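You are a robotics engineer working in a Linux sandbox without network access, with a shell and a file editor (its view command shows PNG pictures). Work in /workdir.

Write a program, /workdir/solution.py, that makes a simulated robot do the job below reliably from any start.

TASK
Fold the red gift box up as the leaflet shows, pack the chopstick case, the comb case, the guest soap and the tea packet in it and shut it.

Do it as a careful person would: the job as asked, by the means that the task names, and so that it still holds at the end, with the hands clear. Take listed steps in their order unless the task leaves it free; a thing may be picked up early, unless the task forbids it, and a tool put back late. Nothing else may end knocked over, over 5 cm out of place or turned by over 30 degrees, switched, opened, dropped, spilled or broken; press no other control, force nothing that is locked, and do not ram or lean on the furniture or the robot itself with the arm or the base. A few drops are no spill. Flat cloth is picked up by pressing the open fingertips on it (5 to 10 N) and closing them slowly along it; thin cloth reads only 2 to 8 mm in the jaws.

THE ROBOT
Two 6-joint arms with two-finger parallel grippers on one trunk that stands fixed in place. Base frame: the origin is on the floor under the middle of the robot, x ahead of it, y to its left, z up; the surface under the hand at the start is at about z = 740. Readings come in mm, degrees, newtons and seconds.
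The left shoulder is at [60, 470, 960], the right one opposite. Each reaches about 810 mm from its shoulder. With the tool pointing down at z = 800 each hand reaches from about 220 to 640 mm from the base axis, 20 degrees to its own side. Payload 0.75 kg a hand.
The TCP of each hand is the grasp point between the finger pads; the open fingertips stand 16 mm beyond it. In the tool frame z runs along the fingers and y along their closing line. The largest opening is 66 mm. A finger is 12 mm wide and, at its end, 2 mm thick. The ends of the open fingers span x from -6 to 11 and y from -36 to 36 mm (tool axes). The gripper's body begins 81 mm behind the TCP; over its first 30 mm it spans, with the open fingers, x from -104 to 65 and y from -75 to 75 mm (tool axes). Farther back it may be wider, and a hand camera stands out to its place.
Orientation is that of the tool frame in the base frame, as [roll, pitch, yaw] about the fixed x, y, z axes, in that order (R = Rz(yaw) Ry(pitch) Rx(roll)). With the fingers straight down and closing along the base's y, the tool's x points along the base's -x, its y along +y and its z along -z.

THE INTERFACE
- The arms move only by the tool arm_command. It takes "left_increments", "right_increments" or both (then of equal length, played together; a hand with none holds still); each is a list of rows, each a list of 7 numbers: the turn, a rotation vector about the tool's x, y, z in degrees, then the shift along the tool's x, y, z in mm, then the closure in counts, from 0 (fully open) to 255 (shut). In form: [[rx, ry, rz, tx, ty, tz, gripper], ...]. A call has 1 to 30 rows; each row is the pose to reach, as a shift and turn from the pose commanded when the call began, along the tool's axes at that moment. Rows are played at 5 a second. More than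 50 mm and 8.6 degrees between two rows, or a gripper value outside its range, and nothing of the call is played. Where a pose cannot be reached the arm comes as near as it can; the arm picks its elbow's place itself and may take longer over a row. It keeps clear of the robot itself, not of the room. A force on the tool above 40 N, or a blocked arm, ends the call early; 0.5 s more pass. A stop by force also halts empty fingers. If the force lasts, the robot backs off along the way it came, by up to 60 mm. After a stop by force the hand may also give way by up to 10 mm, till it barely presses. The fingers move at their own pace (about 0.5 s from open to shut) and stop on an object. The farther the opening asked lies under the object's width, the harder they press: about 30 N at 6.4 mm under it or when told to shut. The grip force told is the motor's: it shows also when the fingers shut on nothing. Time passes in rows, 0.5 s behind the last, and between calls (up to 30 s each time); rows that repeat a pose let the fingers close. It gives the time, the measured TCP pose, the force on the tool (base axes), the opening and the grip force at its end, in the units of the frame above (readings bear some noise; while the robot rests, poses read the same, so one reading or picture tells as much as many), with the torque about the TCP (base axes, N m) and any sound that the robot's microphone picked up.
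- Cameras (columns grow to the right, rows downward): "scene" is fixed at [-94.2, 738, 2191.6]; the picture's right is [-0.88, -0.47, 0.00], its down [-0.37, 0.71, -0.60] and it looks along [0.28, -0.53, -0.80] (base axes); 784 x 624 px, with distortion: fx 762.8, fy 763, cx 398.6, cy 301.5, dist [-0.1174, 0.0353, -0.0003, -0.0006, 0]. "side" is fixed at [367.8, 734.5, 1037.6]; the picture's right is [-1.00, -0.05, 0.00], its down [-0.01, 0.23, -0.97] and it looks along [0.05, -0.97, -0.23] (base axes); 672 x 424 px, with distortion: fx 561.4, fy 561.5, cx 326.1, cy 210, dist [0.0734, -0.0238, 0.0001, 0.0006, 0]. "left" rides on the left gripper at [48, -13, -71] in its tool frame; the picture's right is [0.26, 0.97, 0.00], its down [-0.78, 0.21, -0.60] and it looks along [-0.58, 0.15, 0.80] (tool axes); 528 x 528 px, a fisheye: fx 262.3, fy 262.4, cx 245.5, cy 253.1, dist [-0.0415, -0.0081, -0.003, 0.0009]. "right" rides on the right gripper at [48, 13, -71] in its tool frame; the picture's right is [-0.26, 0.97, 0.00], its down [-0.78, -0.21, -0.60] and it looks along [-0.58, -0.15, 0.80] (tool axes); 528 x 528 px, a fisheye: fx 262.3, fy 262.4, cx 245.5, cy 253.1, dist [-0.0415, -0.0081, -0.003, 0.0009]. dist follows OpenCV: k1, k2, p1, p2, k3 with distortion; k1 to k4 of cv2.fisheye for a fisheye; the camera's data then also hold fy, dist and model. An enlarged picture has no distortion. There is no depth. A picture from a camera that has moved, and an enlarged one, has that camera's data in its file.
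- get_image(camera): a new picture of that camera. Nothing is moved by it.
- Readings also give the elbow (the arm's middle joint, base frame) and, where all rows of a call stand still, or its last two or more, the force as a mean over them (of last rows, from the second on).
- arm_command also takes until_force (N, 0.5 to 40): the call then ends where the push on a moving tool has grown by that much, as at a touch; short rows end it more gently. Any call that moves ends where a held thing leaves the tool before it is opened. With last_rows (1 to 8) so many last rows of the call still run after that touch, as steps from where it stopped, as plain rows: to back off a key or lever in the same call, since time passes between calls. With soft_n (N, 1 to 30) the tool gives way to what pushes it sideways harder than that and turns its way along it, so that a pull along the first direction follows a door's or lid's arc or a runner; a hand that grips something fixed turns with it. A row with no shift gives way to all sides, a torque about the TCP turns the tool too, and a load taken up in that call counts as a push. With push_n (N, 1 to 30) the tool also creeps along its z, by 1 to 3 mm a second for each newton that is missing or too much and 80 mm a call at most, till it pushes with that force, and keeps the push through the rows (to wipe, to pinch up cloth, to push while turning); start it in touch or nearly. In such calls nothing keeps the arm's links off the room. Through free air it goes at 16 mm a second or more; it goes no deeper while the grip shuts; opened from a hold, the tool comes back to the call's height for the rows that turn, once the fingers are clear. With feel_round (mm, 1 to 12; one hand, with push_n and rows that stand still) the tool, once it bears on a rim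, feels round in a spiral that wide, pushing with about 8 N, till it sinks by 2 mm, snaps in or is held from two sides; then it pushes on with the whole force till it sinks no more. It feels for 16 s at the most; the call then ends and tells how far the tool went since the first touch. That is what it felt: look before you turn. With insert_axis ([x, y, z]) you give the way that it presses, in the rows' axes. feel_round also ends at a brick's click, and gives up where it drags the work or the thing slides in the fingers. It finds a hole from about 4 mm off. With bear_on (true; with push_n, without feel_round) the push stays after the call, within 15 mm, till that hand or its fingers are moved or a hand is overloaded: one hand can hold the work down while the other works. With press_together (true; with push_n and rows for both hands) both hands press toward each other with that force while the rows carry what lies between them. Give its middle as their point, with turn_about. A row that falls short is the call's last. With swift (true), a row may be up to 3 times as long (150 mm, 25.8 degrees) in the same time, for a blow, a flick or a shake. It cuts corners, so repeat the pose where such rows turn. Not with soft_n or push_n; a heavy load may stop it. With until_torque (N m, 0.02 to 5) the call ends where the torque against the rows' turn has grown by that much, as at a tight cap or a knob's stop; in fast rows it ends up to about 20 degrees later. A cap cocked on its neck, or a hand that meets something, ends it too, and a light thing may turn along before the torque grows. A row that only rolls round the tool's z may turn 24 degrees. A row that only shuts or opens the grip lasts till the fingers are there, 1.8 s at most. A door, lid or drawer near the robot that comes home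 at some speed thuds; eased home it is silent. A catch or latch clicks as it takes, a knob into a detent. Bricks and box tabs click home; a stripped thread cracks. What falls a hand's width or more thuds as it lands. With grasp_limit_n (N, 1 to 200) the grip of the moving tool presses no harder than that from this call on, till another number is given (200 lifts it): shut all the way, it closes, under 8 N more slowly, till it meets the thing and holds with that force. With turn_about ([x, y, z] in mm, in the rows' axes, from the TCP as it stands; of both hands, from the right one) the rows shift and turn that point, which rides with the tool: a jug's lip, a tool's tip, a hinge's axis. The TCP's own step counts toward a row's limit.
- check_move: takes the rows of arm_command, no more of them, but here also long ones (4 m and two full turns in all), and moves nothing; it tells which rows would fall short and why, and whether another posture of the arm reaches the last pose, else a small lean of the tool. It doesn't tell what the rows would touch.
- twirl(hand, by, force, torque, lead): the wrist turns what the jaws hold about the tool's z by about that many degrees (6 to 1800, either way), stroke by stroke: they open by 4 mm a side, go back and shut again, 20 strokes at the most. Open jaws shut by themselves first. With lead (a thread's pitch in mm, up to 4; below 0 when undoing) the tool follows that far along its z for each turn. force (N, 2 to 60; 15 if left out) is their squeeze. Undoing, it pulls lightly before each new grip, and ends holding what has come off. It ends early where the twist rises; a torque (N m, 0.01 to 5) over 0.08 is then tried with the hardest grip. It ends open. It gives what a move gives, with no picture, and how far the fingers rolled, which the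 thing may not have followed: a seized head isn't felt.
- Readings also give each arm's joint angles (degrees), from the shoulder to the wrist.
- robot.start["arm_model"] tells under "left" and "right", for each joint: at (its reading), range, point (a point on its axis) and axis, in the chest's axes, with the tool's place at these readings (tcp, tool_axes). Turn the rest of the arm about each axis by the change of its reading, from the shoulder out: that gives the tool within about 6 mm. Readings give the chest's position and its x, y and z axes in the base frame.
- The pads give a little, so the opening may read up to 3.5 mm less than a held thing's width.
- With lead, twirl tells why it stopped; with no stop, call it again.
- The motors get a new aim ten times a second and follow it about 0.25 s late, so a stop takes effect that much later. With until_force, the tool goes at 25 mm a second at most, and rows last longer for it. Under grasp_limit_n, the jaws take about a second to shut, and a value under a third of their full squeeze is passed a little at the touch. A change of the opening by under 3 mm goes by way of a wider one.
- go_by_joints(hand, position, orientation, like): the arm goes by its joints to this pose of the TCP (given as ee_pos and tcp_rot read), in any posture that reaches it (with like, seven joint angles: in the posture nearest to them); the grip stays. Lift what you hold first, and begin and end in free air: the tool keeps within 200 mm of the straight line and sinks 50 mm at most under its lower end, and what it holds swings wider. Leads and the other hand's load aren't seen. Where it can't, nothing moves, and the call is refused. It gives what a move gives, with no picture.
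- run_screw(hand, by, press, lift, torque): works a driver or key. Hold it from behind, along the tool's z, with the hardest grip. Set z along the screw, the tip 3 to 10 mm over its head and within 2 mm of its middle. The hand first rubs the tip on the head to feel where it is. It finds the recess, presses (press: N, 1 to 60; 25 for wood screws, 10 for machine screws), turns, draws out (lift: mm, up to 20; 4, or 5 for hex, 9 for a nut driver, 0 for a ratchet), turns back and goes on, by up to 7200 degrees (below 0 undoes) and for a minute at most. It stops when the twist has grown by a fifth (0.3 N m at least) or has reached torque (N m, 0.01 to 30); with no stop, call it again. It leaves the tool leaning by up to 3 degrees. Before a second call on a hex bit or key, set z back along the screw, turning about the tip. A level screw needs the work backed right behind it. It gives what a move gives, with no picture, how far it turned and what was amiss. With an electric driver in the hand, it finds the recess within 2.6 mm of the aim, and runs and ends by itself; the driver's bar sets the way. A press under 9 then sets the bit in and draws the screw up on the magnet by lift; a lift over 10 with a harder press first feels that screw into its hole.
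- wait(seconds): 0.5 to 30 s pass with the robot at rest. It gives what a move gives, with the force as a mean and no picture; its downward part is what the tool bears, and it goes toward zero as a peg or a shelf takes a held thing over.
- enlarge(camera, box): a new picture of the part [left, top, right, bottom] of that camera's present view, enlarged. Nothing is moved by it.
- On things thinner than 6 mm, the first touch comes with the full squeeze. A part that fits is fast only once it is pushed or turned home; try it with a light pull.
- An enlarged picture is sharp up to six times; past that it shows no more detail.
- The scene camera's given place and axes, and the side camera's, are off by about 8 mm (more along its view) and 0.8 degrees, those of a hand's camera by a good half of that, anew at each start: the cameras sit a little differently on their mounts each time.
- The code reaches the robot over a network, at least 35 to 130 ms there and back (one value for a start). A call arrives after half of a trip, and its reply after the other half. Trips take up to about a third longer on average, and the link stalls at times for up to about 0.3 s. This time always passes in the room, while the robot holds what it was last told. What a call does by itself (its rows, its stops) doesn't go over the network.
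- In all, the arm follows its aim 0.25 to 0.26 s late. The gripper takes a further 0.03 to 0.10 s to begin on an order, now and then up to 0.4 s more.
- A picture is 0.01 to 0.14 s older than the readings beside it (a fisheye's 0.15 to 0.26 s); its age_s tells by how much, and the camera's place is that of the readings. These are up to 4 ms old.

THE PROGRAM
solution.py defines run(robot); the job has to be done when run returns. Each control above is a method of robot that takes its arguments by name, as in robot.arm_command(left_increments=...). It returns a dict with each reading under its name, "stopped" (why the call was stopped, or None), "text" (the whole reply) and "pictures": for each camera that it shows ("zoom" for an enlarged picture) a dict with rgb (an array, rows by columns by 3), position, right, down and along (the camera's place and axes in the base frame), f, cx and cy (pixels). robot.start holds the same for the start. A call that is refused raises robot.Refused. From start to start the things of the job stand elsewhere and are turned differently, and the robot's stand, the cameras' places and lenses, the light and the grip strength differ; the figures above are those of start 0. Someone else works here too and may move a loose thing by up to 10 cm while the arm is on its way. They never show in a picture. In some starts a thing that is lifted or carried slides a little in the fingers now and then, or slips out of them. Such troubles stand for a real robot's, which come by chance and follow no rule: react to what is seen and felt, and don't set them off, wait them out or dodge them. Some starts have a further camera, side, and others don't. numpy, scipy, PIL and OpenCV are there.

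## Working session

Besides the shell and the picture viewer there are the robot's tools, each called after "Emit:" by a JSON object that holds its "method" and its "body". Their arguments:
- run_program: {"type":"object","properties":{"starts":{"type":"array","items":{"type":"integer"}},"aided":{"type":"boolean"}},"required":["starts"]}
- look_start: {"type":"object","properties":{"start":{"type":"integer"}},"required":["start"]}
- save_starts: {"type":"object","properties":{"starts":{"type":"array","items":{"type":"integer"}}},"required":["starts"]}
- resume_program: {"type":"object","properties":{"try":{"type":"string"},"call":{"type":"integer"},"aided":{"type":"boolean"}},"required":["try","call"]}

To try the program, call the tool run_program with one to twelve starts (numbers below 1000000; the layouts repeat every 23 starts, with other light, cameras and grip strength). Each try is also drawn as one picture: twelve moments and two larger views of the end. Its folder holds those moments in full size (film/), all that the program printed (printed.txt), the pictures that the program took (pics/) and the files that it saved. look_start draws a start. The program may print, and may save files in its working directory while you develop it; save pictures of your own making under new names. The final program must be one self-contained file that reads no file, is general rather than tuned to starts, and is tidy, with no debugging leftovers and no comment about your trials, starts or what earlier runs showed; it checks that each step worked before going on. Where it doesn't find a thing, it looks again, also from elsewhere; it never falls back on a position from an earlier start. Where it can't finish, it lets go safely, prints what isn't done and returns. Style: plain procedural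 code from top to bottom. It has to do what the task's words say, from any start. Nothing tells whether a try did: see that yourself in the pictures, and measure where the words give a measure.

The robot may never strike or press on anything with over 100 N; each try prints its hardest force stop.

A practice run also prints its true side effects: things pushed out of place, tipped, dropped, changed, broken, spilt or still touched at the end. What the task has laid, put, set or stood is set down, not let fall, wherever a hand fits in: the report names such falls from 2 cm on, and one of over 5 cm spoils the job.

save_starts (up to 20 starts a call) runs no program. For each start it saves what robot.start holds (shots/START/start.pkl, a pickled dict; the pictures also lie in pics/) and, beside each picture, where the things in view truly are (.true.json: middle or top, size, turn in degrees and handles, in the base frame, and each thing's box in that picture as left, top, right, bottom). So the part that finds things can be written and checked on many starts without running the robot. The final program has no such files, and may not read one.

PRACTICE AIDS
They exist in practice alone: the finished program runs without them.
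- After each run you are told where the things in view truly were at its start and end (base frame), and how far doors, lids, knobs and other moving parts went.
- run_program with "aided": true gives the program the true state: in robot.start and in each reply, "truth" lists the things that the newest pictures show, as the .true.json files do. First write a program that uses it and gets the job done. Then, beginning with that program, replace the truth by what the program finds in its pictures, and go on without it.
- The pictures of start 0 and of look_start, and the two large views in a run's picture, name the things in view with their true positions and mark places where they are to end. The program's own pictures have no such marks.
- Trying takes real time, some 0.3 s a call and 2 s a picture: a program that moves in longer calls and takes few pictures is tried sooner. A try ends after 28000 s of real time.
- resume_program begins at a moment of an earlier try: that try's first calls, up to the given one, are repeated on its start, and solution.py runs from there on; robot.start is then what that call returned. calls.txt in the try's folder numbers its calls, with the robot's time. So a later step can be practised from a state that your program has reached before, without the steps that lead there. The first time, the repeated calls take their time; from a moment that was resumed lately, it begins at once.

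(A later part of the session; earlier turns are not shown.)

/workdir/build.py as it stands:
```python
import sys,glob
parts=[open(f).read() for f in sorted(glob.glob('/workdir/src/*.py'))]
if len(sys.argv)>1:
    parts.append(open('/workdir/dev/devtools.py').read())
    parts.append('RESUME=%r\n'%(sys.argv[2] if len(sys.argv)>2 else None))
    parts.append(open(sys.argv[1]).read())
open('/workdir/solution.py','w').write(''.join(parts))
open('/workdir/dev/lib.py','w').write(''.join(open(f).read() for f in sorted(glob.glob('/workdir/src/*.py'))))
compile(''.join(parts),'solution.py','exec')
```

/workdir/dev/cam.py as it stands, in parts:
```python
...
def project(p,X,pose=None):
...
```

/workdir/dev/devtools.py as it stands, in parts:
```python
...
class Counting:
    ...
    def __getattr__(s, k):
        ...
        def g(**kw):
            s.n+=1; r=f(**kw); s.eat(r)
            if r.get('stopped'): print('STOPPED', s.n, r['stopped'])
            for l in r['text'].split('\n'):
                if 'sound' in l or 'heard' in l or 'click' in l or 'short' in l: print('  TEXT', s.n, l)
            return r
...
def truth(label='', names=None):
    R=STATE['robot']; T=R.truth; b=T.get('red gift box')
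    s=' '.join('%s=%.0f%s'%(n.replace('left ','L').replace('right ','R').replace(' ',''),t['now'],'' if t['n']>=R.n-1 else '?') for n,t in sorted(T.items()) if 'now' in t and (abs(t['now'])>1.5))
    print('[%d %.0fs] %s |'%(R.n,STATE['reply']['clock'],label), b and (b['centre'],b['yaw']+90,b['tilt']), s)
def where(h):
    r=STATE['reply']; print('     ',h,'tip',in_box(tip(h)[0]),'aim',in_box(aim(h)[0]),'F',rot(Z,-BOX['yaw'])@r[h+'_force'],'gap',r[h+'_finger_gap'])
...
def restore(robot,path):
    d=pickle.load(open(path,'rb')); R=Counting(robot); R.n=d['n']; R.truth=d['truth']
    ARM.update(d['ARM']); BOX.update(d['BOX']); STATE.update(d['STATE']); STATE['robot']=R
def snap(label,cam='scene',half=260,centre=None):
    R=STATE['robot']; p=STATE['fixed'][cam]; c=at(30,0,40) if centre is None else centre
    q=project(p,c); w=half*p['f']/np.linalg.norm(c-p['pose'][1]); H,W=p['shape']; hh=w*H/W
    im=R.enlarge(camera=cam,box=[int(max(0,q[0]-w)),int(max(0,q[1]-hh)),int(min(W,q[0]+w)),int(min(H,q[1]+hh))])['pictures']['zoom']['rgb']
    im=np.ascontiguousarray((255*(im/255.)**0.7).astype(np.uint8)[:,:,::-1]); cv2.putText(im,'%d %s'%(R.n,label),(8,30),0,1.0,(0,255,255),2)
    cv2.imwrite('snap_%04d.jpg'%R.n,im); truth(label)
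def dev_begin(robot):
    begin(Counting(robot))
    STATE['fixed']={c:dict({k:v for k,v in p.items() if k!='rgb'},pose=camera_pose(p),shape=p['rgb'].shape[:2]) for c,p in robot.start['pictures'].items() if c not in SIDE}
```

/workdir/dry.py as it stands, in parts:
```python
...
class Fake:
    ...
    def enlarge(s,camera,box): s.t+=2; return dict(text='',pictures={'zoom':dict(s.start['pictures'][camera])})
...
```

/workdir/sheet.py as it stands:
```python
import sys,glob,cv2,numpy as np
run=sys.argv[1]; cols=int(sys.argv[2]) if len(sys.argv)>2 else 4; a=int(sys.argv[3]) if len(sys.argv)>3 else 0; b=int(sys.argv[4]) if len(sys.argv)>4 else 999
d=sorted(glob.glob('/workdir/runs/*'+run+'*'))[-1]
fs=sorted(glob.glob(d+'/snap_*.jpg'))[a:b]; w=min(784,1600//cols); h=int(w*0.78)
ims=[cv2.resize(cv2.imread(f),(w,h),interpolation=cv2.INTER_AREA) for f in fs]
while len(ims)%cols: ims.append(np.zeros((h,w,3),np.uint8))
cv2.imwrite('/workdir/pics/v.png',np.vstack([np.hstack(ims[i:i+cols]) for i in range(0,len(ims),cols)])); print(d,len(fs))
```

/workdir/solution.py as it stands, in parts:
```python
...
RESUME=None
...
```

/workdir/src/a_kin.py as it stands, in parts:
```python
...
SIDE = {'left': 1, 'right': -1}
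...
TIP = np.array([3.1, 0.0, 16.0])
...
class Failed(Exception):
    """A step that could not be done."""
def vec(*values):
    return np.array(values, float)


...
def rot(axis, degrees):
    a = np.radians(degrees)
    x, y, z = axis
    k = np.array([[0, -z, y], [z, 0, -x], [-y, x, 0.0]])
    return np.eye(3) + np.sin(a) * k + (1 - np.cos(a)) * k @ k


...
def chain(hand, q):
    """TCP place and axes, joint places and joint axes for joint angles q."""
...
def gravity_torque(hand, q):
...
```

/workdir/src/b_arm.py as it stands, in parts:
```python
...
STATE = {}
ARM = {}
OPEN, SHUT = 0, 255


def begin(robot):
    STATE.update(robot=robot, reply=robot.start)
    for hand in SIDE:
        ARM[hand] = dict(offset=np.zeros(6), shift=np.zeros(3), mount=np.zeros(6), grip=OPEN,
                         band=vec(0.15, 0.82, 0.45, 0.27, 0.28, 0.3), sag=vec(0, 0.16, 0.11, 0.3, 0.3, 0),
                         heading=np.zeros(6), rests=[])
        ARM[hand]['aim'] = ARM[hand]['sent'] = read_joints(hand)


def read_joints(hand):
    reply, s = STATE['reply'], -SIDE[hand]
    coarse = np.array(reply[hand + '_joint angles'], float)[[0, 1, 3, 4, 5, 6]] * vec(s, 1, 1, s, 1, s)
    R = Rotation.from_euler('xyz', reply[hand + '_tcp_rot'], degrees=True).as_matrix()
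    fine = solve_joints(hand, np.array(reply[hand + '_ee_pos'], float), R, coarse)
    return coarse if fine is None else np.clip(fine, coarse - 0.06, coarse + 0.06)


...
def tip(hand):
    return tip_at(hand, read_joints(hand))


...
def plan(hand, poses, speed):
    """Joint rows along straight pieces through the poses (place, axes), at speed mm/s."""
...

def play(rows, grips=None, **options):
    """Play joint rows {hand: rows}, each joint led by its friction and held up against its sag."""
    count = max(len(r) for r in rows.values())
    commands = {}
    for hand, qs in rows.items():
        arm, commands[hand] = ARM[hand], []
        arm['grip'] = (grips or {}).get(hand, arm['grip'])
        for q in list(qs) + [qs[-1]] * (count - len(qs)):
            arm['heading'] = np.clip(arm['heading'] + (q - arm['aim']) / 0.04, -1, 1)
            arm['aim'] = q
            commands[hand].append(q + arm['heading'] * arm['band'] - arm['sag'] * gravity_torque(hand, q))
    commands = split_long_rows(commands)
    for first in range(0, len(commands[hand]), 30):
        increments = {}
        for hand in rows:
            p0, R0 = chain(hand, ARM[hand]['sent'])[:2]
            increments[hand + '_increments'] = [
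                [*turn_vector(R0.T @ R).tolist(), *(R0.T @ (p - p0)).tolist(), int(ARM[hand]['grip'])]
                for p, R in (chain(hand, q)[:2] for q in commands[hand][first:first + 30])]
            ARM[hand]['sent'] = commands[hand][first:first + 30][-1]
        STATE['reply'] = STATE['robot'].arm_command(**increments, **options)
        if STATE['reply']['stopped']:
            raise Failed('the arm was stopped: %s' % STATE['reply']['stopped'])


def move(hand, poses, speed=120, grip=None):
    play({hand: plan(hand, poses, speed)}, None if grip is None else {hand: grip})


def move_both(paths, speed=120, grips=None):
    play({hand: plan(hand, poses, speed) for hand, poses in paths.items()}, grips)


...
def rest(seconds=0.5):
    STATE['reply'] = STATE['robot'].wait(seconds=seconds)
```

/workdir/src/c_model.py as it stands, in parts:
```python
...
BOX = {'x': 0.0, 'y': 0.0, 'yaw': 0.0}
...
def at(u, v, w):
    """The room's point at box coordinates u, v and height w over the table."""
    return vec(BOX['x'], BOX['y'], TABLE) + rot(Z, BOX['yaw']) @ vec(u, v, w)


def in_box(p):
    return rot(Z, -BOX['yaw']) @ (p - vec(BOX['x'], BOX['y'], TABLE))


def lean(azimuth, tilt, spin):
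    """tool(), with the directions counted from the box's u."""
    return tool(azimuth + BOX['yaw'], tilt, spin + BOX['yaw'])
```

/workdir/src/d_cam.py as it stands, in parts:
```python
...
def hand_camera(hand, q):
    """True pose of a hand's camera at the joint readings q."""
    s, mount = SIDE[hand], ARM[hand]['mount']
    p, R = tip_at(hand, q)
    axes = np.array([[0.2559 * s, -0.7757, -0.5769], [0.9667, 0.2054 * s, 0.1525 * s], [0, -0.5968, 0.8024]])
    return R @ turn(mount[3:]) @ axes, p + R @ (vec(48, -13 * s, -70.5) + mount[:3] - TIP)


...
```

```bash
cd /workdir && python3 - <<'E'
s=open('src/b_arm.py').read()
s=s.replace("""        if STATE['reply']['stopped']:
            raise Failed('the arm was stopped: %s' % STATE['reply']['stopped'])
""","""        if STATE['reply']['stopped'] or 'out of reach' in STATE['reply']['text']:
            raise Failed('the arm was stopped: %s' % (STATE['reply']['stopped'] or 'out of reach'))
""")
open('src/b_arm.py','w').write(s)
E
cat > dev/e2.py <<'E'
def run(robot):
    restore(robot,RESUME)
    L,R='left','right'
    Rr=lean(-90,10,0)
    def F(u,v,w,Q=None):  # outer finger's inner tip edge
        Q=Rr if Q is None else Q
        return at(u,v,w)+Q@vec(0,33,0),Q
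    def wf(): 
        p,Q=tip(R); print('      finger',in_box(p-Q@vec(0,33,0)),'F',rot(Z,-BOX['yaw'])@STATE['reply']['right_force'])
    move_both({L:[(at(20,40,60),lean(120,35,0))],R:[F(80,-158,50)]},grips={L:SHUT,R:OPEN}); where(L); wf()
    for w in (10,4,1.5,0,-2,-4,-8):
        move(L,[(at(20,40,w),None)],40); where(L)
    for w in (10,4,2,0,-2):
        move(R,[F(80,-158,w)],40); wf()
    snap('down')
    for v in (-153,-150,-148,-146):
        move(R,[F(80,v,-1)],20); wf(); truth()
    for a in (4,8,14,22,35,50,70,90):
        r=48
        move(R,[F(80,-98.5-r*np.cos(np.radians(a)),r*np.sin(np.radians(a))-1)],20); wf(); truth(a)
        if a in (14,50,90): snap(str(a))
    move(R,[F(80,-120,50),F(80,-120,80)],40); snap('released'); rest(3); truth('later')
E
python3 build.py dev/e2.py /workdir/runs/012_start11/cp_cal.pkl && python3 dry.py 11
```

```text
      finger [  80. -158.   50.] F [0.2 0.5 0.9]
      finger [  80. -158.   10.] F [0.2 0.5 0.9]
      finger [  80. -158.    4.] F [0.2 0.5 0.9]
      finger [  80. -158.    2.] F [0.2 0.5 0.9]
      finger [  80. -158.    0.] F [0.2 0.5 0.9]
      finger [  80. -158.   -2.] F [0.2 0.5 0.9]
      finger [  80. -153.   -1.] F [0.2 0.5 0.9]
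      finger [  80. -150.   -1.] F [0.2 0.5 0.9]
      finger [  80. -148.   -1.] F [0.2 0.5 0.9]
      finger [  80. -146.   -1.] F [0.2 0.5 0.9]
      finger [  80.  -146.4    2.3] F [0.2 0.5 0.9]
      finger [  80.  -146.     5.7] F [0.2 0.5 0.9]
      finger [  80.  -145.1   10.6] F [0.2 0.5 0.9]
      finger [  80. -143.   17.] F [0.2 0.5 0.9]
      finger [  80.  -137.8   26.5] F [0.2 0.5 0.9]
      finger [  80.  -129.4   35.8] F [0.2 0.5 0.9]
      finger [  80.  -114.9   44.1] F [0.2 0.5 0.9]
      finger [ 80.  -98.5  47. ] F [0.2 0.5 0.9]
dry ok, time 44
```

Emit:
{"method": "resume_program", "body": {"try": "012_start11", "call": 52, "aided": true}}

```text
start 11: the program ran to its end; ended at 104 s after 32 calls; force stops 0; side effects: gift box is still touched; picture: runs/013_start11/film.png
truly, at the start (base frame, mm): red gift box middle [340.0, -68.0, 741.0], turned -114.0 degrees; chopstick case middle [393.0, 214.0, 748.0], turned -62.0 degrees; red gift box inside top [344.0, -70.0, 742.0], turned -114.0 degrees; comb case middle [331.0, -492.0, 748.0], turned -78.0 degrees; guest soap middle [554.0, 142.0, 749.0], turned 100.0 degrees; tea packet middle [572.0, -325.0, 749.0], turned 171.0 degrees; red gift box right lid wing middle [449.0, -241.0, 741.0], turned to 0.0 degrees (shut 90.0, open 0.0); red gift box right back ear middle [366.0, -214.0, 741.0], turned to 0.0 degrees (shut 90.0, open 0.0); red gift box right inner wall middle [263.0, -242.0, 741.0], turned to 0.0 degrees (shut 90.0, open 0.0); red gift box right wall top middle [276.0, -215.0, 741.0], turned to 0.0 degrees (shut 90.0, open 0.0); red gift box lid middle [494.0, -136.0, 741.0], turned to -0.0 degrees (shut 90.0, open 0.0); red gift box right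 outer wall middle [288.0, -186.0, 741.0], turned to 0.0 degrees (shut 90.0, open 0.0); red gift box tuck flap middle [567.0, -168.0, 741.0], turned to -0.0 degrees (shut 90.0, open 0.0); red gift box back wall middle [418.0, -102.0, 741.0], turned to -0.0 degrees (shut 90.0, open 0.0); red gift box left front ear middle [314.0, 78.0, 741.0], turned to -0.0 degrees (shut 90.0, open 0.0); red gift box front wall middle [263.0, -34.0, 741.0], turned to 0.0 degrees (shut 90.0, open 0.0)
truly, at the end (base frame, mm): red gift box middle [344.0, -73.0, 741.0], turned -113.0 degrees; chopstick case middle [393.0, 214.0, 748.0], turned -62.0 degrees; red gift box inside top [348.0, -75.0, 742.0], turned -113.0 degrees; comb case middle [331.0, -492.0, 748.0], turned -78.0 degrees; guest soap middle [554.0, 142.0, 749.0], turned 100.0 degrees; tea packet middle [572.0, -325.0, 749.0], turned 171.0 degrees; red gift box back wall middle [422.0, -107.0, 741.0], turned to 0.0 degrees (shut 90.0, open 0.0); red gift box left outer wall middle [396.0, 46.0, 741.0], turned to 0.0 degrees (shut 90.0, open 0.0); red gift box left back ear middle [469.0, 7.0, 741.0], turned to 0.0 degrees (shut 90.0, open 0.0); red gift box right back ear middle [372.0, -219.0, 742.0], turned to 1.3 degrees (shut 90.0, open 0.0); red gift box front wall middle [267.0, -40.0, 741.0], turned to 0.0 degrees (shut 90.0, open 0.0); red gift box left wall top middle [408.0, 74.0, 741.0], turned to -0.0 degrees (shut 90.0, open 0.0); red gift box left front ear middle [317.0, 73.0, 741.0], turned to 0.0 degrees (shut 90.0, open 0.0); red gift box right outer wall middle [293.0, -192.0, 741.0], turned to 0.0 degrees (shut 90.0, open 0.0); red gift box right lid wing middle [455.0, -245.0, 741.0], turned to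 0.0 degrees (shut 90.0, open 0.0); red gift box left inner wall middle [420.0, 102.0, 741.0], turned to -0.0 degrees (shut 90.0, open 0.0)
truly, parts that move: red gift box right lid wing turns from 90 (shut) to 0 (open) degrees: 0 at the start, 0 to 0 on the way, 0 at the end; red gift box right back ear turns from 90 (shut) to 0 (open) degrees: 0 at the start, 0 to 1.3 on the way, 1.3 at the end; red gift box right inner wall turns from 90 (shut) to 0 (open) degrees: 0 at the start, 0 to 0 on the way, -0 at the end; red gift box right wall top turns from 90 (shut) to 0 (open) degrees: 0 at the start, 0 to 0 on the way, -0 at the end; red gift box lid turns from 90 (shut) to 0 (open) degrees: -0 at the start, -0 to -0 on the way, -0 at the end; red gift box right outer wall turns from 90 (shut) to 0 (open) degrees: 0 at the start, 0 to 0 on the way, 0 at the end; red gift box tuck flap turns from 90 (shut) to 0 (open) degrees: -0 at the start, -0 to -0 on the way, -0 at the end; red gift box back wall turns from 90 (shut) to 0 (open) degrees: -0 at the start, -0 to -0 on the way, 0 at the end
      left tip [19.7 38.9 58.8] aim [20. 40. 60.] F [-8.2  4.1  2.9] gap 0.0
      finger [  79.3 -157.7   49.5] F [-1.8 -4.4  3.1]
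      left tip [19.2 37.9 11.3] aim [20. 40. 10.] F [-6.3  3.6  4.1] gap 0.0
      left tip [19.1 38.2  3.9] aim [20. 40.  4.] F [-7.8  4.3  4.9] gap 0.0
      left tip [19.3 37.4  3.3] aim [20.  40.   1.5] F [-7.2  4.7  6.2] gap 0.0
      left tip [20.1 37.3  3.2] aim [20. 40. -0.] F [-7.5  4.   6.7] gap 0.0
      left tip [20.9 36.9  3.3] aim [20. 40. -2.] F [-8.   4.7  9.6] gap 0.0
      left tip [21.7 36.3  3. ] aim [20. 40. -4.] F [-8.1  5.2 10.3] gap 0.0
      left tip [23.5 35.3  3.1] aim [20. 40. -8.] F [-7.8  5.2 12.5] gap 0.0
      finger [  78.2 -157.3    9.8] F [0.3 0.7 3.1]
      finger [  78.1 -158.     3.2] F [-0.1  0.5  3.5]
      finger [  78.2 -157.6    1.5] F [-0.8  0.8  4.2]
      finger [  77.9 -157.9   -0.6] F [-0.1  0.5  3. ]
      finger [  77.9 -157.9   -2.6] F [1.  0.4 3.8]
[66 86s] down | ([343.0, -72.0, 741.0], -24.0, 0) 
      finger [  78.9 -154.7   -2.1] F [-2.1 -4.8  2. ]
[67 87s]  | ([343.0, -73.0, 741.0], -24.0, 0) 
      finger [  80.4 -152.8   -2.2] F [-2.8 -7.3  1. ]
[68 88s]  | ([343.0, -73.0, 741.0], -24.0, 0) 
      finger [  80.9 -152.7   -2.5] F [-3.3 -9.7  2. ]
[69 88s]  | ([343.0, -73.0, 741.0], -24.0, 0) 
      finger [  81.5 -152.2   -3.1] F [-2.3 -9.6  2.7]
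[70 89s]  | ([344.0, -73.0, 741.0], -23.0, 0) 
      finger [  80.3 -151.9    0.1] F [ 0.6  1.9 -6.1]
[71 90s] 4 | ([344.0, -73.0, 741.0], -23.0, 0) 
      finger [  80.2 -146.2    6.6] F [ 1.   1.3 -5.7]
[72 91s] 8 | ([344.0, -73.0, 741.0], -23.0, 0) 
      finger [  80.2 -145.2   11.3] F [ 0.4  0.4 -6.4]
[73 92s] 14 | ([344.0, -73.0, 741.0], -23.0, 0) 
[74 92s] 14 | ([344.0, -73.0, 741.0], -23.0, 0) 
      finger [  80.5 -143.2   17.2] F [ 0.6  0.4 -7.3]
[75 93s] 22 | ([344.0, -73.0, 741.0], -23.0, 0) 
      finger [  80.7 -138.    27.5] F [ 0.8  0.9 -6.7]
[76 94s] 35 | ([344.0, -73.0, 741.0], -23.0, 0) 
      finger [  81.1 -129.8   36.8] F [ 0.6  0.5 -5.6]
[77 95s] 50 | ([344.0, -73.0, 741.0], -23.0, 0) 
[78 95s] 50 | ([344.0, -73.0, 741.0], -23.0, 0) 
      finger [  80.3 -115.5   42.7] F [-3.4 -6.1  1.9]
[79 97s] 70 | ([344.0, -73.0, 741.0], -23.0, 0) 
      finger [ 79.9 -99.6  45.9] F [-1.4 -7.1  1.6]
[80 98s] 90 | ([344.0, -73.0, 741.0], -23.0, 0) 
[81 98s] 90 | ([344.0, -73.0, 741.0], -23.0, 0) 
[83 100s] released | ([344.0, -73.0, 741.0], -23.0, 0) 
[84 104s] later | ([344.0, -73.0, 741.0], -23.0, 0)
```

```bash
cd /workdir && python3 sheet.py 013 3
```

```text
/workdir/runs/013_start11 5
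```

View /workdir/pics/v.png

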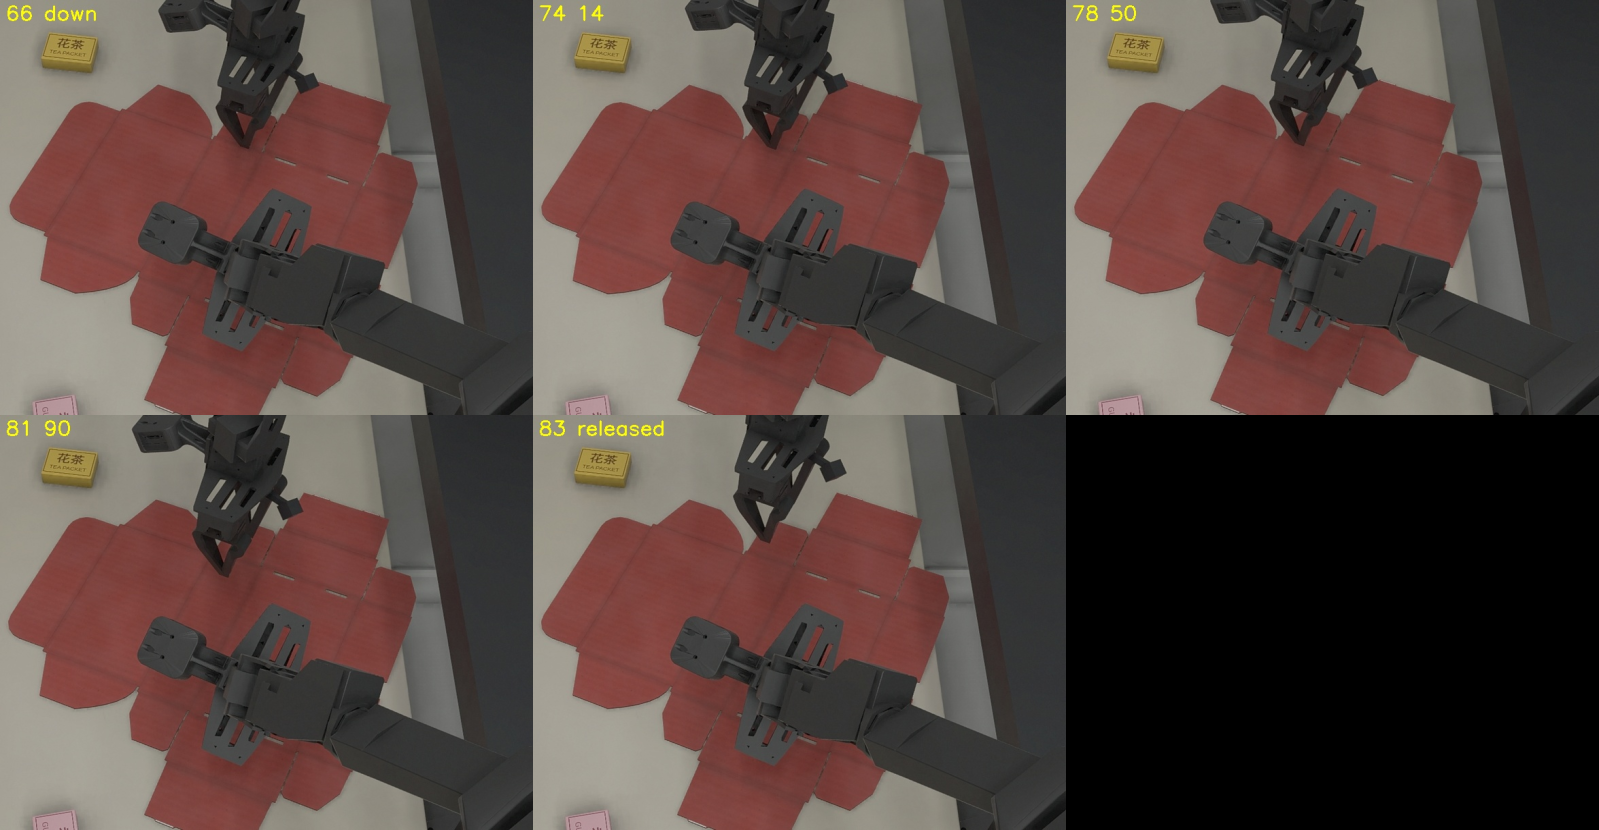

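```bash
cd /workdir && python3 - <<'E'
s=open('dev/devtools.py').read()
s=s.replace("""            if r.get('stopped')""","""            if 'left_force' in r:
                old=STATE['reply']; STATE['reply']=r
                with open('log.pkl','ab') as fh: pickle.dump((s.n,k,{h:dict(sent=ARM[h]['sent'],aim=ARM[h]['aim'],heading=ARM[h]['heading'],q=read_joints(h),F=r[h+'_force'],T=r[h+'_ft_torque'],gap=r[h+'_finger_gap']) for h in SIDE}),fh)
                STATE['reply']=old
            if r.get('stopped')""")
s=s.replace("ARM.update(d['ARM']); BOX","[ARM[h].update(d['ARM'][h]) for h in SIDE]; BOX").replace("R=Counting(robot); R.n=d['n']","R=Counting(robot); begin(R); R.n=d['n']")
open('dev/devtools.py','w').write(s)
s=open('src/b_arm.py').read()
s=s.replace("heading=np.zeros(6), rests=[])","heading=np.zeros(6), push=np.zeros(3), rests=[])")
s=s.replace("OPEN, SHUT = 0, 255","OPEN, SHUT = 0, 255\nGIVE = vec(0.15, 0.16, 0.13, 0.5, 0.5, 0.5)")
s=s.replace("def play(rows, grips=None, **options):","def play(rows, grips=None, pushes=None, **options):")
s=s.replace("""        for q in list(qs) + [qs[-1]] * (count - len(qs)):
""","""        forces = np.linspace(arm['push'], (pushes or {}).get(hand, arm['push']), count + 1)[1:]
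        for q, arm['push'] in zip(list(qs) + [qs[-1]] * (count - len(qs)), forces):
            p, R, points, axes = chain(hand, q)
            load = np.cross(axes, p + R @ TIP - points) @ arm['push'] / 1000
""")
s=s.replace("commands[hand].append(q + arm['heading'] * arm['band'] - arm['sag'] * gravity_torque(hand, q))","commands[hand].append(q + arm['heading'] * arm['band'] - arm['sag'] * gravity_torque(hand, q) + GIVE * load)")
s=s.replace("""def move(hand, poses, speed=120, grip=None):
    play({hand: plan(hand, poses, speed)}, None if grip is None else {hand: grip})
""","""def move(hand, poses, speed=120, grip=None, push=None):
    play({hand: plan(hand, poses, speed)}, None if grip is None else {hand: grip},
         None if push is None else {hand: push})
""")
open('src/b_arm.py','w').write(s)
E
cat > dev/e2.py <<'E'
def run(robot):
    restore(robot,RESUME)
    L,R='left','right'
    B=rot(Z,BOX['yaw'])
    def F(u,v,w,Q): return at(u,v,w)+Q@vec(0,33,0),Q
    def wf(): 
        p,Q=tip(R); p=in_box(p-Q@vec(0,33,0)); print('      finger',p,'F',B.T@STATE['reply']['right_force']); return p
    def push(h,f): play({h:[ARM[h]['aim']]*3},None,{h:B@vec(*f)})
    move_both({L:[(at(20,40,60),lean(120,35,0))],R:[F(80,-158,50,lean(-90,10,0))]},grips={L:SHUT,R:OPEN}); where(L); wf()
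    move(L,[(at(20,40,10),None)],80); move(L,[(at(20,40,3),None)],20); where(L)
    for f in (5,10,18): push(L,(0,0,-f)); where(L)
    truth()
    for u,edge,crease,tilt in ((80,150,98.5,10),(180,141,92.7,40)):
        Q=lean(-90,tilt,0)
        move(R,[F(u,-edge-8,30,Q)],100); move(R,[F(u,-edge-8,0,Q)],40); wf()
        for f in (3,6): push(R,(0,0,-f)); w0=wf()[2]
        move(R,[F(u,-edge-8,w0,Q)],40,push=vec(0,0,-3))
        move(R,[F(u,-edge,w0,Q)],20); wf()
        for f in (5,10): push(R,(0,f,-2)); wf(); truth()
        push(R,(0,10,0)); wf(); truth()
        r=edge-crease
        for a in (2,4,8,14,22,35,50,70,90):
            move(R,[F(u,-crease-r*np.cos(np.radians(a)),r*np.sin(np.radians(a))+w0,Q)],20,push=B@vec(0,10*np.clip((22-a)/14,0.2,1),0)); wf(); truth(a)
            if a in (14,90): snap(str(a))
        move(R,[F(u,-edge,50,Q),F(u,-edge,80,Q)],60,push=vec(0,0,0)); snap('released'); rest(3); truth('later')
E
python3 build.py dev/e2.py /workdir/runs/012_start11/cp_cal.pkl && python3 dry.py 11 | tail -1
```

```text
dry ok, time 75
```

Emit:
{"method": "resume_program", "body": {"try": "012_start11", "call": 52, "aided": true}}

```text
start 11: the program ran to its end; ended at 133 s after 52 calls; force stops 0; side effects: gift box is still touched; picture: runs/014_start11/film.png
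truly, at the start (base frame, mm): red gift box middle [340.0, -68.0, 741.0], turned -114.0 degrees; chopstick case middle [393.0, 214.0, 748.0], turned -62.0 degrees; red gift box inside top [344.0, -70.0, 742.0], turned -114.0 degrees; comb case middle [331.0, -492.0, 748.0], turned -78.0 degrees; guest soap middle [554.0, 142.0, 749.0], turned 100.0 degrees; tea packet middle [572.0, -325.0, 749.0], turned 171.0 degrees; red gift box right lid wing middle [449.0, -241.0, 741.0], turned to 0.0 degrees (shut 90.0, open 0.0); red gift box right back ear middle [366.0, -214.0, 741.0], turned to 0.0 degrees (shut 90.0, open 0.0); red gift box right inner wall middle [263.0, -242.0, 741.0], turned to 0.0 degrees (shut 90.0, open 0.0); red gift box right wall top middle [276.0, -215.0, 741.0], turned to 0.0 degrees (shut 90.0, open 0.0); red gift box lid middle [494.0, -136.0, 741.0], turned to -0.0 degrees (shut 90.0, open 0.0); red gift box right outer wall middle [288.0, -186.0, 741.0], turned to 0.0 degrees (shut 90.0, open 0.0); red gift box tuck flap middle [567.0, -168.0, 741.0], turned to -0.0 degrees (shut 90.0, open 0.0); red gift box back wall middle [418.0, -102.0, 741.0], turned to -0.0 degrees (shut 90.0, open 0.0); red gift box left front ear middle [314.0, 78.0, 741.0], turned to -0.0 degrees (shut 90.0, open 0.0); red gift box front wall middle [263.0, -34.0, 741.0], turned to 0.0 degrees (shut 90.0, open 0.0)
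truly, at the end (base frame, mm): red gift box middle [343.0, -70.0, 741.0], turned -113.0 degrees; chopstick case middle [393.0, 214.0, 748.0], turned -62.0 degrees; red gift box inside top [347.0, -71.0, 742.0], turned -113.0 degrees; comb case middle [331.0, -492.0, 748.0], turned -78.0 degrees; guest soap middle [554.0, 142.0, 749.0], turned 100.0 degrees; tea packet middle [572.0, -325.0, 749.0], turned 171.0 degrees; red gift box back wall middle [421.0, -103.0, 741.0], turned to 0.1 degrees (shut 90.0, open 0.0); red gift box left outer wall middle [393.0, 50.0, 741.0], turned to 0.2 degrees (shut 90.0, open 0.0); red gift box left back ear middle [467.0, 11.0, 741.0], turned to 0.0 degrees (shut 90.0, open 0.0); red gift box front wall middle [265.0, -37.0, 741.0], turned to 0.1 degrees (shut 90.0, open 0.0); red gift box left wall top middle [405.0, 78.0, 741.0], turned to -0.0 degrees (shut 90.0, open 0.0); red gift box right lid wing middle [455.0, -240.0, 741.0], turned to -0.0 degrees (shut 90.0, open 0.0); red gift box left front ear middle [315.0, 76.0, 741.0], turned to 0.0 degrees (shut 90.0, open 0.0); red gift box left inner wall middle [417.0, 106.0, 741.0], turned to -0.0 degrees (shut 90.0, open 0.0); red gift box right back ear middle [371.0, -215.0, 741.0], turned to 0.2 degrees (shut 90.0, open 0.0); red gift box lid middle [497.0, -135.0, 741.0], turned to -0.1 degrees (shut 90.0, open 0.0)
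truly, parts that move: red gift box right lid wing turns from 90 (shut) to 0 (open) degrees: 0 at the start, 0 to 0.1 on the way, -0 at the end; red gift box right back ear turns from 90 (shut) to 0 (open) degrees: 0 at the start, 0 to 0.2 on the way, 0.2 at the end; red gift box right inner wall turns from 90 (shut) to 0 (open) degrees: 0 at the start, 0 to 0 on the way, -0 at the end; red gift box right wall top turns from 90 (shut) to 0 (open) degrees: 0 at the start, 0 to 0 on the way, -0 at the end; red gift box lid turns from 90 (shut) to 0 (open) degrees: -0 at the start, -0.1 to -0 on the way, -0.1 at the end; red gift box right outer wall turns from 90 (shut) to 0 (open) degrees: 0 at the start, 0 to 0 on the way, 0 at the end; red gift box tuck flap turns from 90 (shut) to 0 (open) degrees: -0 at the start, -0 to -0 on the way, 0 at the end; red gift box back wall turns from 90 (shut) to 0 (open) degrees: -0 at the start, -0 to 0.2 on the way, 0.1 at the end
  82.3 -141.7   12.6] F [ 1.   2.7 -7.2]
[71 94s] 14 | ([342.0, -69.0, 741.0], -23.0, 0) 
[72 94s] 14 | ([342.0, -69.0, 741.0], -23.0, 0) 
      finger [  80.7 -144.5   16.7] F [ 0.4 -1.4 -7. ]
[73 95s] 22 | ([342.0, -69.0, 741.0], -23.0, 0) 
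      finger [  81.3 -139.    27.5] F [ 1.4 -0.4 -5.8]
[74 96s] 35 | ([342.0, -69.0, 741.0], -23.0, 0) 
      finger [  80.7 -129.6   37.6] F [ 0.7  0.7 -6.3]
[75 97s] 50 | ([342.0, -69.0, 741.0], -23.0, 0) 
      finger [  80.1 -114.7   45.1] F [-3.  -6.9  1.2]
[76 99s] 70 | ([342.0, -69.0, 741.0], -23.0, 0) 
      finger [ 80.6 -97.4  48.5] F [-3.1 -7.1  2.1]
[77 100s] 90 | ([342.0, -69.0, 741.0], -23.0, 0) 
[78 100s] 90 | ([342.0, -69.0, 741.0], -23.0, 0) 
[80 102s] released | ([342.0, -69.0, 741.0], -23.0, 0) 
[81 106s] later | ([342.0, -69.0, 741.0], -23.0, 0) 
      finger [ 180.4 -148.2   -0.4] F [-3.1 -1.7  3.5]
      finger [ 179.7 -149.4   -2.3] F [-4.5 -2.3  4.6]
      finger [ 179.9 -149.3   -2.7] F [-3.  -4.2  7.6]
      finger [ 180.1 -148.8   -2.7] F [-12.3 -18.1  19.3]
      finger [ 182.  -146.4   -2.6] F [-5.9 -7.8  5. ]
[88 115s]  | ([342.0, -69.0, 741.0], -23.0, 0) 
      finger [ 181.  -140.6   -2.6] F [-2.9 -4.7  2.7]
[89 116s]  | ([342.0, -69.0, 741.0], -23.0, 0) 
      finger [ 182.2 -139.    -1.7] F [-1.7 -0.4  0.2]
[90 117s]  | ([343.0, -69.0, 741.0], -23.0, 0) 
      finger [ 181.6 -134.9    3.4] F [ 2.6  3.7 -6.5]
[91 118s] 2 | ([343.0, -69.0, 741.0], -23.0, 0) 
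      finger [ 181.5 -134.6    5.4] F [ 5.9  4.8 -6.4]
[92 119s] 4 | ([343.0, -69.0, 741.0], -23.0, 0) 
      finger [ 180.9 -133.8    8.6] F [ 5.4  5.1 -7.4]
[93 120s] 8 | ([343.0, -69.0, 741.0], -23.0, 0) 
      finger [ 179.6 -135.3   11.6] F [ 1.1  0.9 -7.5]
[94 120s] 14 | ([343.0, -69.0, 741.0], -23.0, 0) 
[95 120s] 14 | ([343.0, -69.0, 741.0], -23.0, 0) 
      finger [ 179.6 -136.2   16.3] F [-0.3 -0.3 -7.2]
[96 122s] 22 | ([343.0, -69.0, 741.0], -23.0, 0) 
      finger [ 178.5 -131.9   25.6] F [ 1.1  0.6 -7.5]
[97 123s] 35 | ([343.0, -69.0, 741.0], -23.0, 0) 
      finger [ 180.4 -123.6   34.3] F [ 1.1 -0.6 -6.1]
[98 124s] 50 | ([343.0, -69.0, 741.0], -23.0, 0) 
      finger [ 180.1 -108.7   43.9] F [ 1.5  0.3 -5. ]
[99 126s] 70 | ([343.0, -69.0, 741.0], -23.0, 0) 
      finger [179.1 -92.7  45.8] F [-3.6 -5.4  3.4]
[100 127s] 90 | ([343.0, -69.0, 741.0], -23.0, 0) 
[101 127s] 90 | ([343.0, -69.0, 741.0], -23.0, 0) 
[103 129s] released | ([343.0, -69.0, 741.0], -23.0, 0) 
[104 133s] later | ([343.0, -70.0, 741.0], -23.0, 0)
```

```bash
cd /workdir && cat $(ls -d runs/* | tail -1)/printed.txt | head -50;  python3 sheet.py $(ls runs | tail -1) 3
```

```text
      left tip [19.7 38.9 58.8] aim [20. 40. 60.] F [-8.2  4.1  2.9] gap 0.0
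      finger [  79.3 -157.7   49.5] F [-1.8 -4.4  3.1]
      left tip [18.5 38.3  3.5] aim [20. 40.  3.] F [-7.9  4.4  5.3] gap 0.0
      left tip [19.5 37.5  3.2] aim [20. 40.  3.] F [-1.6  1.9  6.7] gap 0.0
      left tip [19.7 37.3  2.9] aim [20. 40.  3.] F [-1.7  0.9 10.9] gap 0.0
      left tip [19.8 37.3  2.7] aim [20. 40.  3.] F [-7.6  4.9 17.8] gap 0.0
[58 80s]  | ([341.0, -69.0, 741.0], -24.0, 0) 
      finger [  78.2 -157.6   -0.5] F [-0.1  0.5  3.9]
      finger [  77.2 -159.4   -2.6] F [-1.2 -2.7  2. ]
      finger [  77.1 -160.1   -3.3] F [-1.6 -0.9  6.7]
      finger [  77.2 -159.3   -3.1] F [ -7.5 -17.   17.9]
      finger [  77.2 -159.1   -3.1] F [ -8.9 -19.9  19.1]
[65 88s]  | ([341.0, -69.0, 741.0], -24.0, 0) 
      finger [  82.2 -149.8   -2.5] F [-2.2 -9.3  4.3]
[66 89s]  | ([342.0, -69.0, 741.0], -24.0, 0) 
      finger [  82.6 -149.8   -2.5] F [ -3.5 -10.3   2.8]
[67 90s]  | ([342.0, -69.0, 741.0], -24.0, 0) 
      finger [  83.2 -146.6    0.8] F [ 1.2  1.6 -6.4]
[68 91s] 2 | ([342.0, -69.0, 741.0], -23.0, 0) 
      finger [  82.5 -141.5    4.7] F [ 0.7  1.1 -5.8]
[69 92s] 4 | ([342.0, -69.0, 741.0], -23.0, 0) 
      finger [  82.4 -141.1    8.4] F [-0.1  0.1 -6.6]
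[70 92s] 8 | ([342.0, -69.0, 741.0], -23.0, 0) 
      finger [  82.3 -141.7   12.6] F [ 1.   2.7 -7.2]
[71 94s] 14 | ([342.0, -69.0, 741.0], -23.0, 0) 
[72 94s] 14 | ([342.0, -69.0, 741.0], -23.0, 0) 
      finger [  80.7 -144.5   16.7] F [ 0.4 -1.4 -7. ]
[73 95s] 22 | ([342.0, -69.0, 741.0], -23.0, 0) 
      finger [  81.3 -139.    27.5] F [ 1.4 -0.4 -5.8]
[74 96s] 35 | ([342.0, -69.0, 741.0], -23.0, 0) 
      finger [  80.7 -129.6   37.6] F [ 0.7  0.7 -6.3]
[75 97s] 50 | ([342.0, -69.0, 741.0], -23.0, 0) 
      finger [  80.1 -114.7   45.1] F [-3.  -6.9  1.2]
[76 99s] 70 | ([342.0, -69.0, 741.0], -23.0, 0) 
      finger [ 80.6 -97.4  48.5] F [-3.1 -7.1  2.1]
[77 100s] 90 | ([342.0, -69.0, 741.0], -23.0, 0) 
[78 100s] 90 | ([342.0, -69.0, 741.0], -23.0, 0) 
[80 102s] released | ([342.0, -69.0, 741.0], -23.0, 0) 
[81 106s] later | ([342.0, -69.0, 741.0], -23.0, 0) 
      finger [ 180.4 -148.2   -0.4] F [-3.1 -1.7  3.5]
      finger [ 179.7 -149.4   -2.3] F [-4.5 -2.3  4.6]
      finger [ 179.9 -149.3   -2.7] F [-3.  -4.2  7.6]
      finger [ 180.1 -148.8   -2.7] F [-12.3 -18.1  19.3]
      finger [ 182.  -146.4   -2.6] F [-5.9 -7.8  5. ]
[88 115s]  | ([342.0, -69.0, 741.0], -23.0, 0) 
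      finger [ 181.  -140.6   -2.6] F [-2.9 -4.7  2.7]
[89 116s]  | ([342.0, -69.0, 741.0], -23.0, 0) 
      finger [ 182.2 -139.    -1.7] F [-1.7 -0.4  0.2]
[90 117s]  | ([343.0, -69.0, 741.0], -23.0, 0) 
      finger [ 181.6 -134.9    3.4] F [ 2.6  3.7 -6.5]
/workdir/runs/014_start11 6
```

```bash
cd /workdir && cat > dev/t5.py <<'E'
import sys,pickle,numpy as np
sys.path.insert(0,'/workdir/dev'); from lib import *
np.set_printoptions(precision=3,suppress=True,linewidth=200)
def load(run):
    out=[]
    with open(f'/workdir/runs/{run}/log.pkl','rb') as f:
        while True:
            try: out.append(pickle.load(f))
            except EOFError: return out
if __name__=='__main__':
  L=load(sys.argv[1])
  for h in SIDE:
    A=[];T=[];G=[];H=[]
    for n,k,d in L:
        d=d[h]; p,R,pts,ax=chain(h,d['q'])
        tau=-(np.cross(ax,p-pts)@np.array(d['F'])/1000+ax@np.array(d['T']))
        A.append(d['sent']-d['q']); T.append(tau); G.append(gravity_torque(h,d['q'])); H.append(d['heading'])
    A,T,G,H=map(np.array,(A,T,G,H))
    for j in range(6):
        M=np.stack([T[:,j],G[:,j]],1); c=np.linalg.lstsq(M,A[:,j],rcond=None)[0]
        print(h,j,'deg/Nm',c,'rms',np.std(M@c-A[:,j]).round(3),'lag range',A[:,j].min().round(2),A[:,j].max().round(2),'tau',T[:,j].min().round(2),T[:,j].max().round(2))
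E
python3 dev/t5.py 014_start11
```

```text
left 0 deg/Nm [0.054 0.   ] rms 0.047 lag range -0.05 0.1 tau -0.67 0.83
left 1 deg/Nm [ 0.159 -0.048] rms 0.12 lag range -0.56 1.11 tau 0.2 10.28
left 2 deg/Nm [ 0.183 -0.1  ] rms 0.108 lag range -0.75 0.49 tau -2.19 5.03
left 3 deg/Nm [ 0.948 -0.445] rms 0.109 lag range -0.42 0.62 tau -0.18 0.8
left 4 deg/Nm [0.247 0.301] rms 0.092 lag range -0.49 0.18 tau -1.54 0.5
left 5 deg/Nm [ 0.743 -6.563] rms 0.108 lag range -0.38 0.44 tau -0.06 0.15
right 0 deg/Nm [0.424 0.   ] rms 0.262 lag range -0.2 1.12 tau -1.0 1.01
right 1 deg/Nm [ 0.394 -0.098] rms 0.266 lag range -1.87 0.47 tau -3.25 3.66
right 2 deg/Nm [ 0.175 -0.127] rms 0.149 lag range -1.31 0.16 tau -6.48 1.65
right 3 deg/Nm [ 1.527 -0.708] rms 0.389 lag range -0.78 1.33 tau -0.31 0.87
right 4 deg/Nm [ 0.315 -0.148] rms 0.254 lag range -1.9 0.5 tau -4.45 1.18
right 5 deg/Nm [ 4.327 -4.105] rms 0.492 lag range -2.54 0.73 tau -0.34 0.12
```

```bash
cd /workdir && cat > dev/t6.py <<'E'
from t5 import *
np.set_printoptions(precision=2,suppress=True,linewidth=200)
L=load(sys.argv[1]); h=sys.argv[2]
for n,k,d in L[int(sys.argv[3]):int(sys.argv[4])]:
    d=d[h]; p,R,pts,ax=chain(h,d['q'])
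    tau=-(np.cross(ax,p-pts)@np.array(d['F'])/1000+ax@np.array(d['T']))
    print(n,'lag',d['sent']-d['q'],'tau',tau,'err',d['aim']-d['q'],'h',d['heading'].round(0))
print(d['q'],gravity_torque(h,d['q']))
E
cd dev; python3 t6.py 014_start11 right 6 20;  python3 t6.py 014_start11 left 0 8
```

```text
59 lag [-0.07 -0.2   0.16  0.23 -0.67 -0.19] tau [-0.29  1.43  1.07 -0.04  0.07  0.05] err [-0.16 -0.1   0.18 -0.04 -0.39  0.11] h [ 1.  1.  1.  1. -1. -1.]
60 lag [-0.04 -0.2   0.01 -0.28 -0.36  0.29] tau [-0.18  1.42  0.81 -0.03 -0.    0.03] err [-0.14 -0.08 -0.01 -0.54 -0.08  0.59] h [ 1.  1.  1.  1. -1. -1.]
61 lag [-0.06 -0.21 -0.21 -0.4  -0.04  0.59] tau [ 0.08  0.44 -0.65 -0.01 -0.27 -0.02] err [-0.15 -0.27 -0.31 -0.65  0.19  0.89] h [ 1.  1.  1.  1. -1. -1.]
62 lag [ 0.02 -0.13 -0.14 -0.53 -0.01  0.66] tau [-0.44  2.07  0.46 -0.04 -0.36  0.03] err [-0.08 -0.38 -0.32 -0.76  0.16  0.96] h [ 1.  1.  1.  1. -1. -1.]
63 lag [ 0.02  0.22 -0.22 -0.31 -0.6   0.44] tau [-0.67  3.   -0.38 -0.01 -1.08  0.05] err [-0.08  0.15 -0.32 -0.56 -0.37  0.74] h [ 1.  1.  1.  1. -1. -1.]
64 lag [ 0.58  0.45 -1.31 -0.26 -1.02 -0.52] tau [ 0.46  2.86 -4.98  0.21 -3.52 -0.19] err [ 0.48  0.4  -0.76  0.03 -1.26 -0.82] h [ 1.  1. -1. -1.  1.  1.]
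65 lag [ 0.67  0.08 -1.3   0.12 -1.9  -0.91] tau [ 0.54  2.36 -6.48  0.23 -4.45 -0.27] err [ 0.45  0.25 -0.46  0.27 -1.69 -1.22] h [ 1.  1. -1. -1.  1.  1.]
66 lag [ 0.52 -0.29 -0.89  0.52 -0.75 -0.29] tau [ 0.86 -0.4  -3.45  0.23 -1.9  -0.06] err [ 0.16  0.03  0.22  0.52 -0.12 -0.6 ] h [ 1.  1. -1. -1.  1.  1.]
67 lag [ 0.48 -0.41 -0.96  0.77 -0.72 -0.31] tau [ 0.56 -0.99 -4.12  0.25 -1.95 -0.01] err [ 0.13  0.04  0.2   0.77 -0.05 -0.62] h [ 1.  1. -1. -1.  1.  1.]
68 lag [ 0.48 -1.87 -0.78  0.17 -0.44  0.01] tau [ 0.04 -2.47 -0.79  0.16 -0.1   0.1 ] err [ 0.13  0.18  0.38  0.17  0.23 -0.31] h [ 1. -1. -1. -1.  1.  1.]
69 lag [ 0.07 -1.72 -0.44 -0.02 -0.2   0.03] tau [ 0.12 -2.   -0.62  0.01  0.16 -0.03] err [-0.28  0.32  0.72 -0.03  0.47 -0.29] h [ 1. -1. -1. -1.  1.  1.]
70 lag [ 0.11 -1.64 -0.56 -0.17 -0.06 -0.09] tau [-0.01 -2.49 -1.29  0.02 -0.04 -0.03] err [-0.24  0.39  0.61 -0.18  0.61 -0.4 ] h [ 1. -1. -1. -1.  1.  1.]
71 lag [ 0.05 -1.57 -0.56 -0.21  0.43  0.2 ] tau [-0.06 -2.2  -0.2  -0.05  0.5  -0.04] err [-0.19  0.33  0.39 -0.11  0.74 -0.11] h [ 1. -1. -1. -1.  1.  1.]
73 lag [ 0.05 -1.65 -0.82 -0.1   0.5   0.06] tau [ 0.48 -2.8  -1.82  0.06 -0.2  -0.09] err [-0.09  0.15 -0.06  0.12  0.49 -0.25] h [ 1. -1. -1. -1.  1.  1.]
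[ 38.74  23.96 116.27   9.06  27.99  52.93] [0.   6.18 2.58 0.02 0.2  0.02]
53 lag [ 0.04 -0.56 -0.65 -0.42 -0.17  0.37] tau [ 0.83  0.2  -2.19 -0.18 -1.54 -0.04] err [ 0.13 -0.21  0.17 -0.1   0.01  0.07] h [-1.  1. -1. -1. -1.  1.]
54 lag [ 0.07 -0.25 -0.75 -0.42 -0.46  0.32] tau [ 0.44  0.83 -1.43 -0.14 -1.11 -0.03] err [ 0.15  0.12  0.04 -0.11 -0.29  0.02] h [-1.  1. -1. -1. -1.  1.]
55 lag [ 0.06 -0.33 -0.72 -0.36 -0.49  0.35] tau [ 0.65  1.16 -1.63 -0.18 -1.33 -0.06] err [ 0.15  0.04  0.06 -0.05 -0.32  0.05] h [-1.  1. -1. -1. -1.  1.]
56 lag [ 0.07 -0.02 -0.42  0.5  -0.07 -0.38] tau [-0.27  3.33  1.2   0.13 -0.15 -0.02] err [ 0.16 -0.12  0.15  0.68 -0.02 -0.68] h [-1.  1. -1. -1. -1.  1.]
57 lag [ 0.1   0.39 -0.09  0.42  0.04  0.18] tau [0.18 5.99 2.81 0.44 0.1  0.02] err [ 0.18 -0.19  0.26  0.48 -0.03 -0.13] h [-1.  1. -1. -1. -1.  1.]
58 lag [0.09 1.11 0.32 0.5  0.18 0.35] tau [ 0.    8.79  2.7   0.59 -0.4   0.13] err [ 0.18 -0.23  0.33  0.36 -0.08  0.04] h [-1.  1. -1. -1. -1.  1.]
59 lag [0.09 1.11 0.32 0.5  0.18 0.35] tau [ 0.69  8.94  2.95  0.72 -0.44  0.15] err [ 0.18 -0.23  0.33  0.36 -0.08  0.04] h [-1.  1. -1. -1. -1.  1.]
60 lag [0.07 1.08 0.35 0.5  0.14 0.35] tau [-0.28  8.47  2.85  0.58 -0.21  0.14] err [ 0.16 -0.26  0.36  0.36 -0.12  0.04] h [-1.  1. -1. -1. -1.  1.]
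[-52.76  48.68  81.05 -42.74  25.94  10.04] [ 0.    8.7   3.29  0.13  0.24 -0.05]
```

```bash
cd /workdir && sed -i 's/^GIVE = .*/GIVE = vec(0.15, 0.16, 0.13, 0.6, 0.35, 1.0)/' src/b_arm.py && cat >> dev/devtools.py <<'E'
def snaph(label,hand,point,half=44):
    R=STATE['robot']; p=dict(STATE['fish']); q=project(p,point,hand_camera(hand,read_joints(hand))); q=np.clip(q,half,527-half)
    im=R.enlarge(camera=hand,box=[int(q[0]-half),int(q[1]-half),int(q[0]+half),int(q[1]+half)])['pictures']['zoom']['rgb']
    im=np.ascontiguousarray((255*(im/255.)**0.6).astype(np.uint8)[:,:,::-1]); cv2.putText(im,'%d %s'%(R.n,label),(8,30),0,1.0,(0,255,255),2)
    cv2.imwrite('snap_%04d.jpg'%R.n,im)
def ang(name): return STATE['robot'].truth.get(name,{}).get('now')
def push(h,f): play({h:[ARM[h]['aim']]*3},None,{h:rot(Z,BOX['yaw'])@vec(*f)})
def sync_box():
    b=STATE['robot'].truth['red gift box']; BOX.update(x=b['centre'][0],y=b['centre'][1],yaw=b['yaw']+90)
E
python3 - <<'E'
s=open('/workdir/dev/devtools.py').read()
s=s.replace("STATE['robot']=R\n","STATE['robot']=R\n    STATE['fish']=dict(model='fisheye',f=262.3,fy=262.4,cx=255,cy=258,dist=[-0.0415,-0.0081,-0.003,0.0009])\n")
s=s.replace("    begin(Counting(robot))\n","    begin(Counting(robot)); STATE['fish']={k:v for k,v in robot.start['pictures']['right'].items() if k!='rgb'}\n")
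open('/workdir/dev/devtools.py','w').write(s)
E
cat > dev/e2.py <<'E'
def run(robot):
    restore(robot,RESUME)
    L,R='left','right'
    B=rot(Z,BOX['yaw'])
    def F(u,v,w,Q): return at(u,v,w)+Q@vec(0,33,0),Q
    def fin(): p,Q=tip(R); return p-Q@vec(0,33,0)
    def wf(l=''): 
        p=in_box(fin()); print(l,'finger',p,'F',B.T@STATE['reply']['right_force'],'ear',ang('right back ear')); return p
    move_both({L:[(at(20,40,60),lean(120,35,0))],R:[F(80,-158,50,lean(-90,10,0))]},grips={L:SHUT,R:OPEN})
    move(L,[(at(20,40,10),None)],80); move(L,[(at(20,40,3),None)],20)
    push(L,(0,0,-14))
    u,edge,crease=80,149.5,98.5
    Q=lean(-90,4,0)
    move(R,[F(u,-edge-6,10,Q)],100); move(R,[F(u,-edge-6,-5,Q)],20); w0=wf('down')[2]; snaph('down',R,fin())
    for pen in (1,3,6):
        move(R,[F(u,-edge-5,4,Q)],40); move(R,[F(u,-edge-5,w0,Q)],20); wf('at')
        move(R,[F(u,-edge+pen,w0,Q)],10); wf('pen%d'%pen); snaph('pen',R,fin())
        for dw in (0.5,1,2,3,5):
            move(R,[F(u,-edge+pen,w0+dw,Q)],5); wf(dw)
        snaph('up',R,fin())
        if ang('right back ear')>4: break
E
python3 build.py dev/e2.py /workdir/runs/012_start11/cp_cal.pkl
```

```text
(no output)
```

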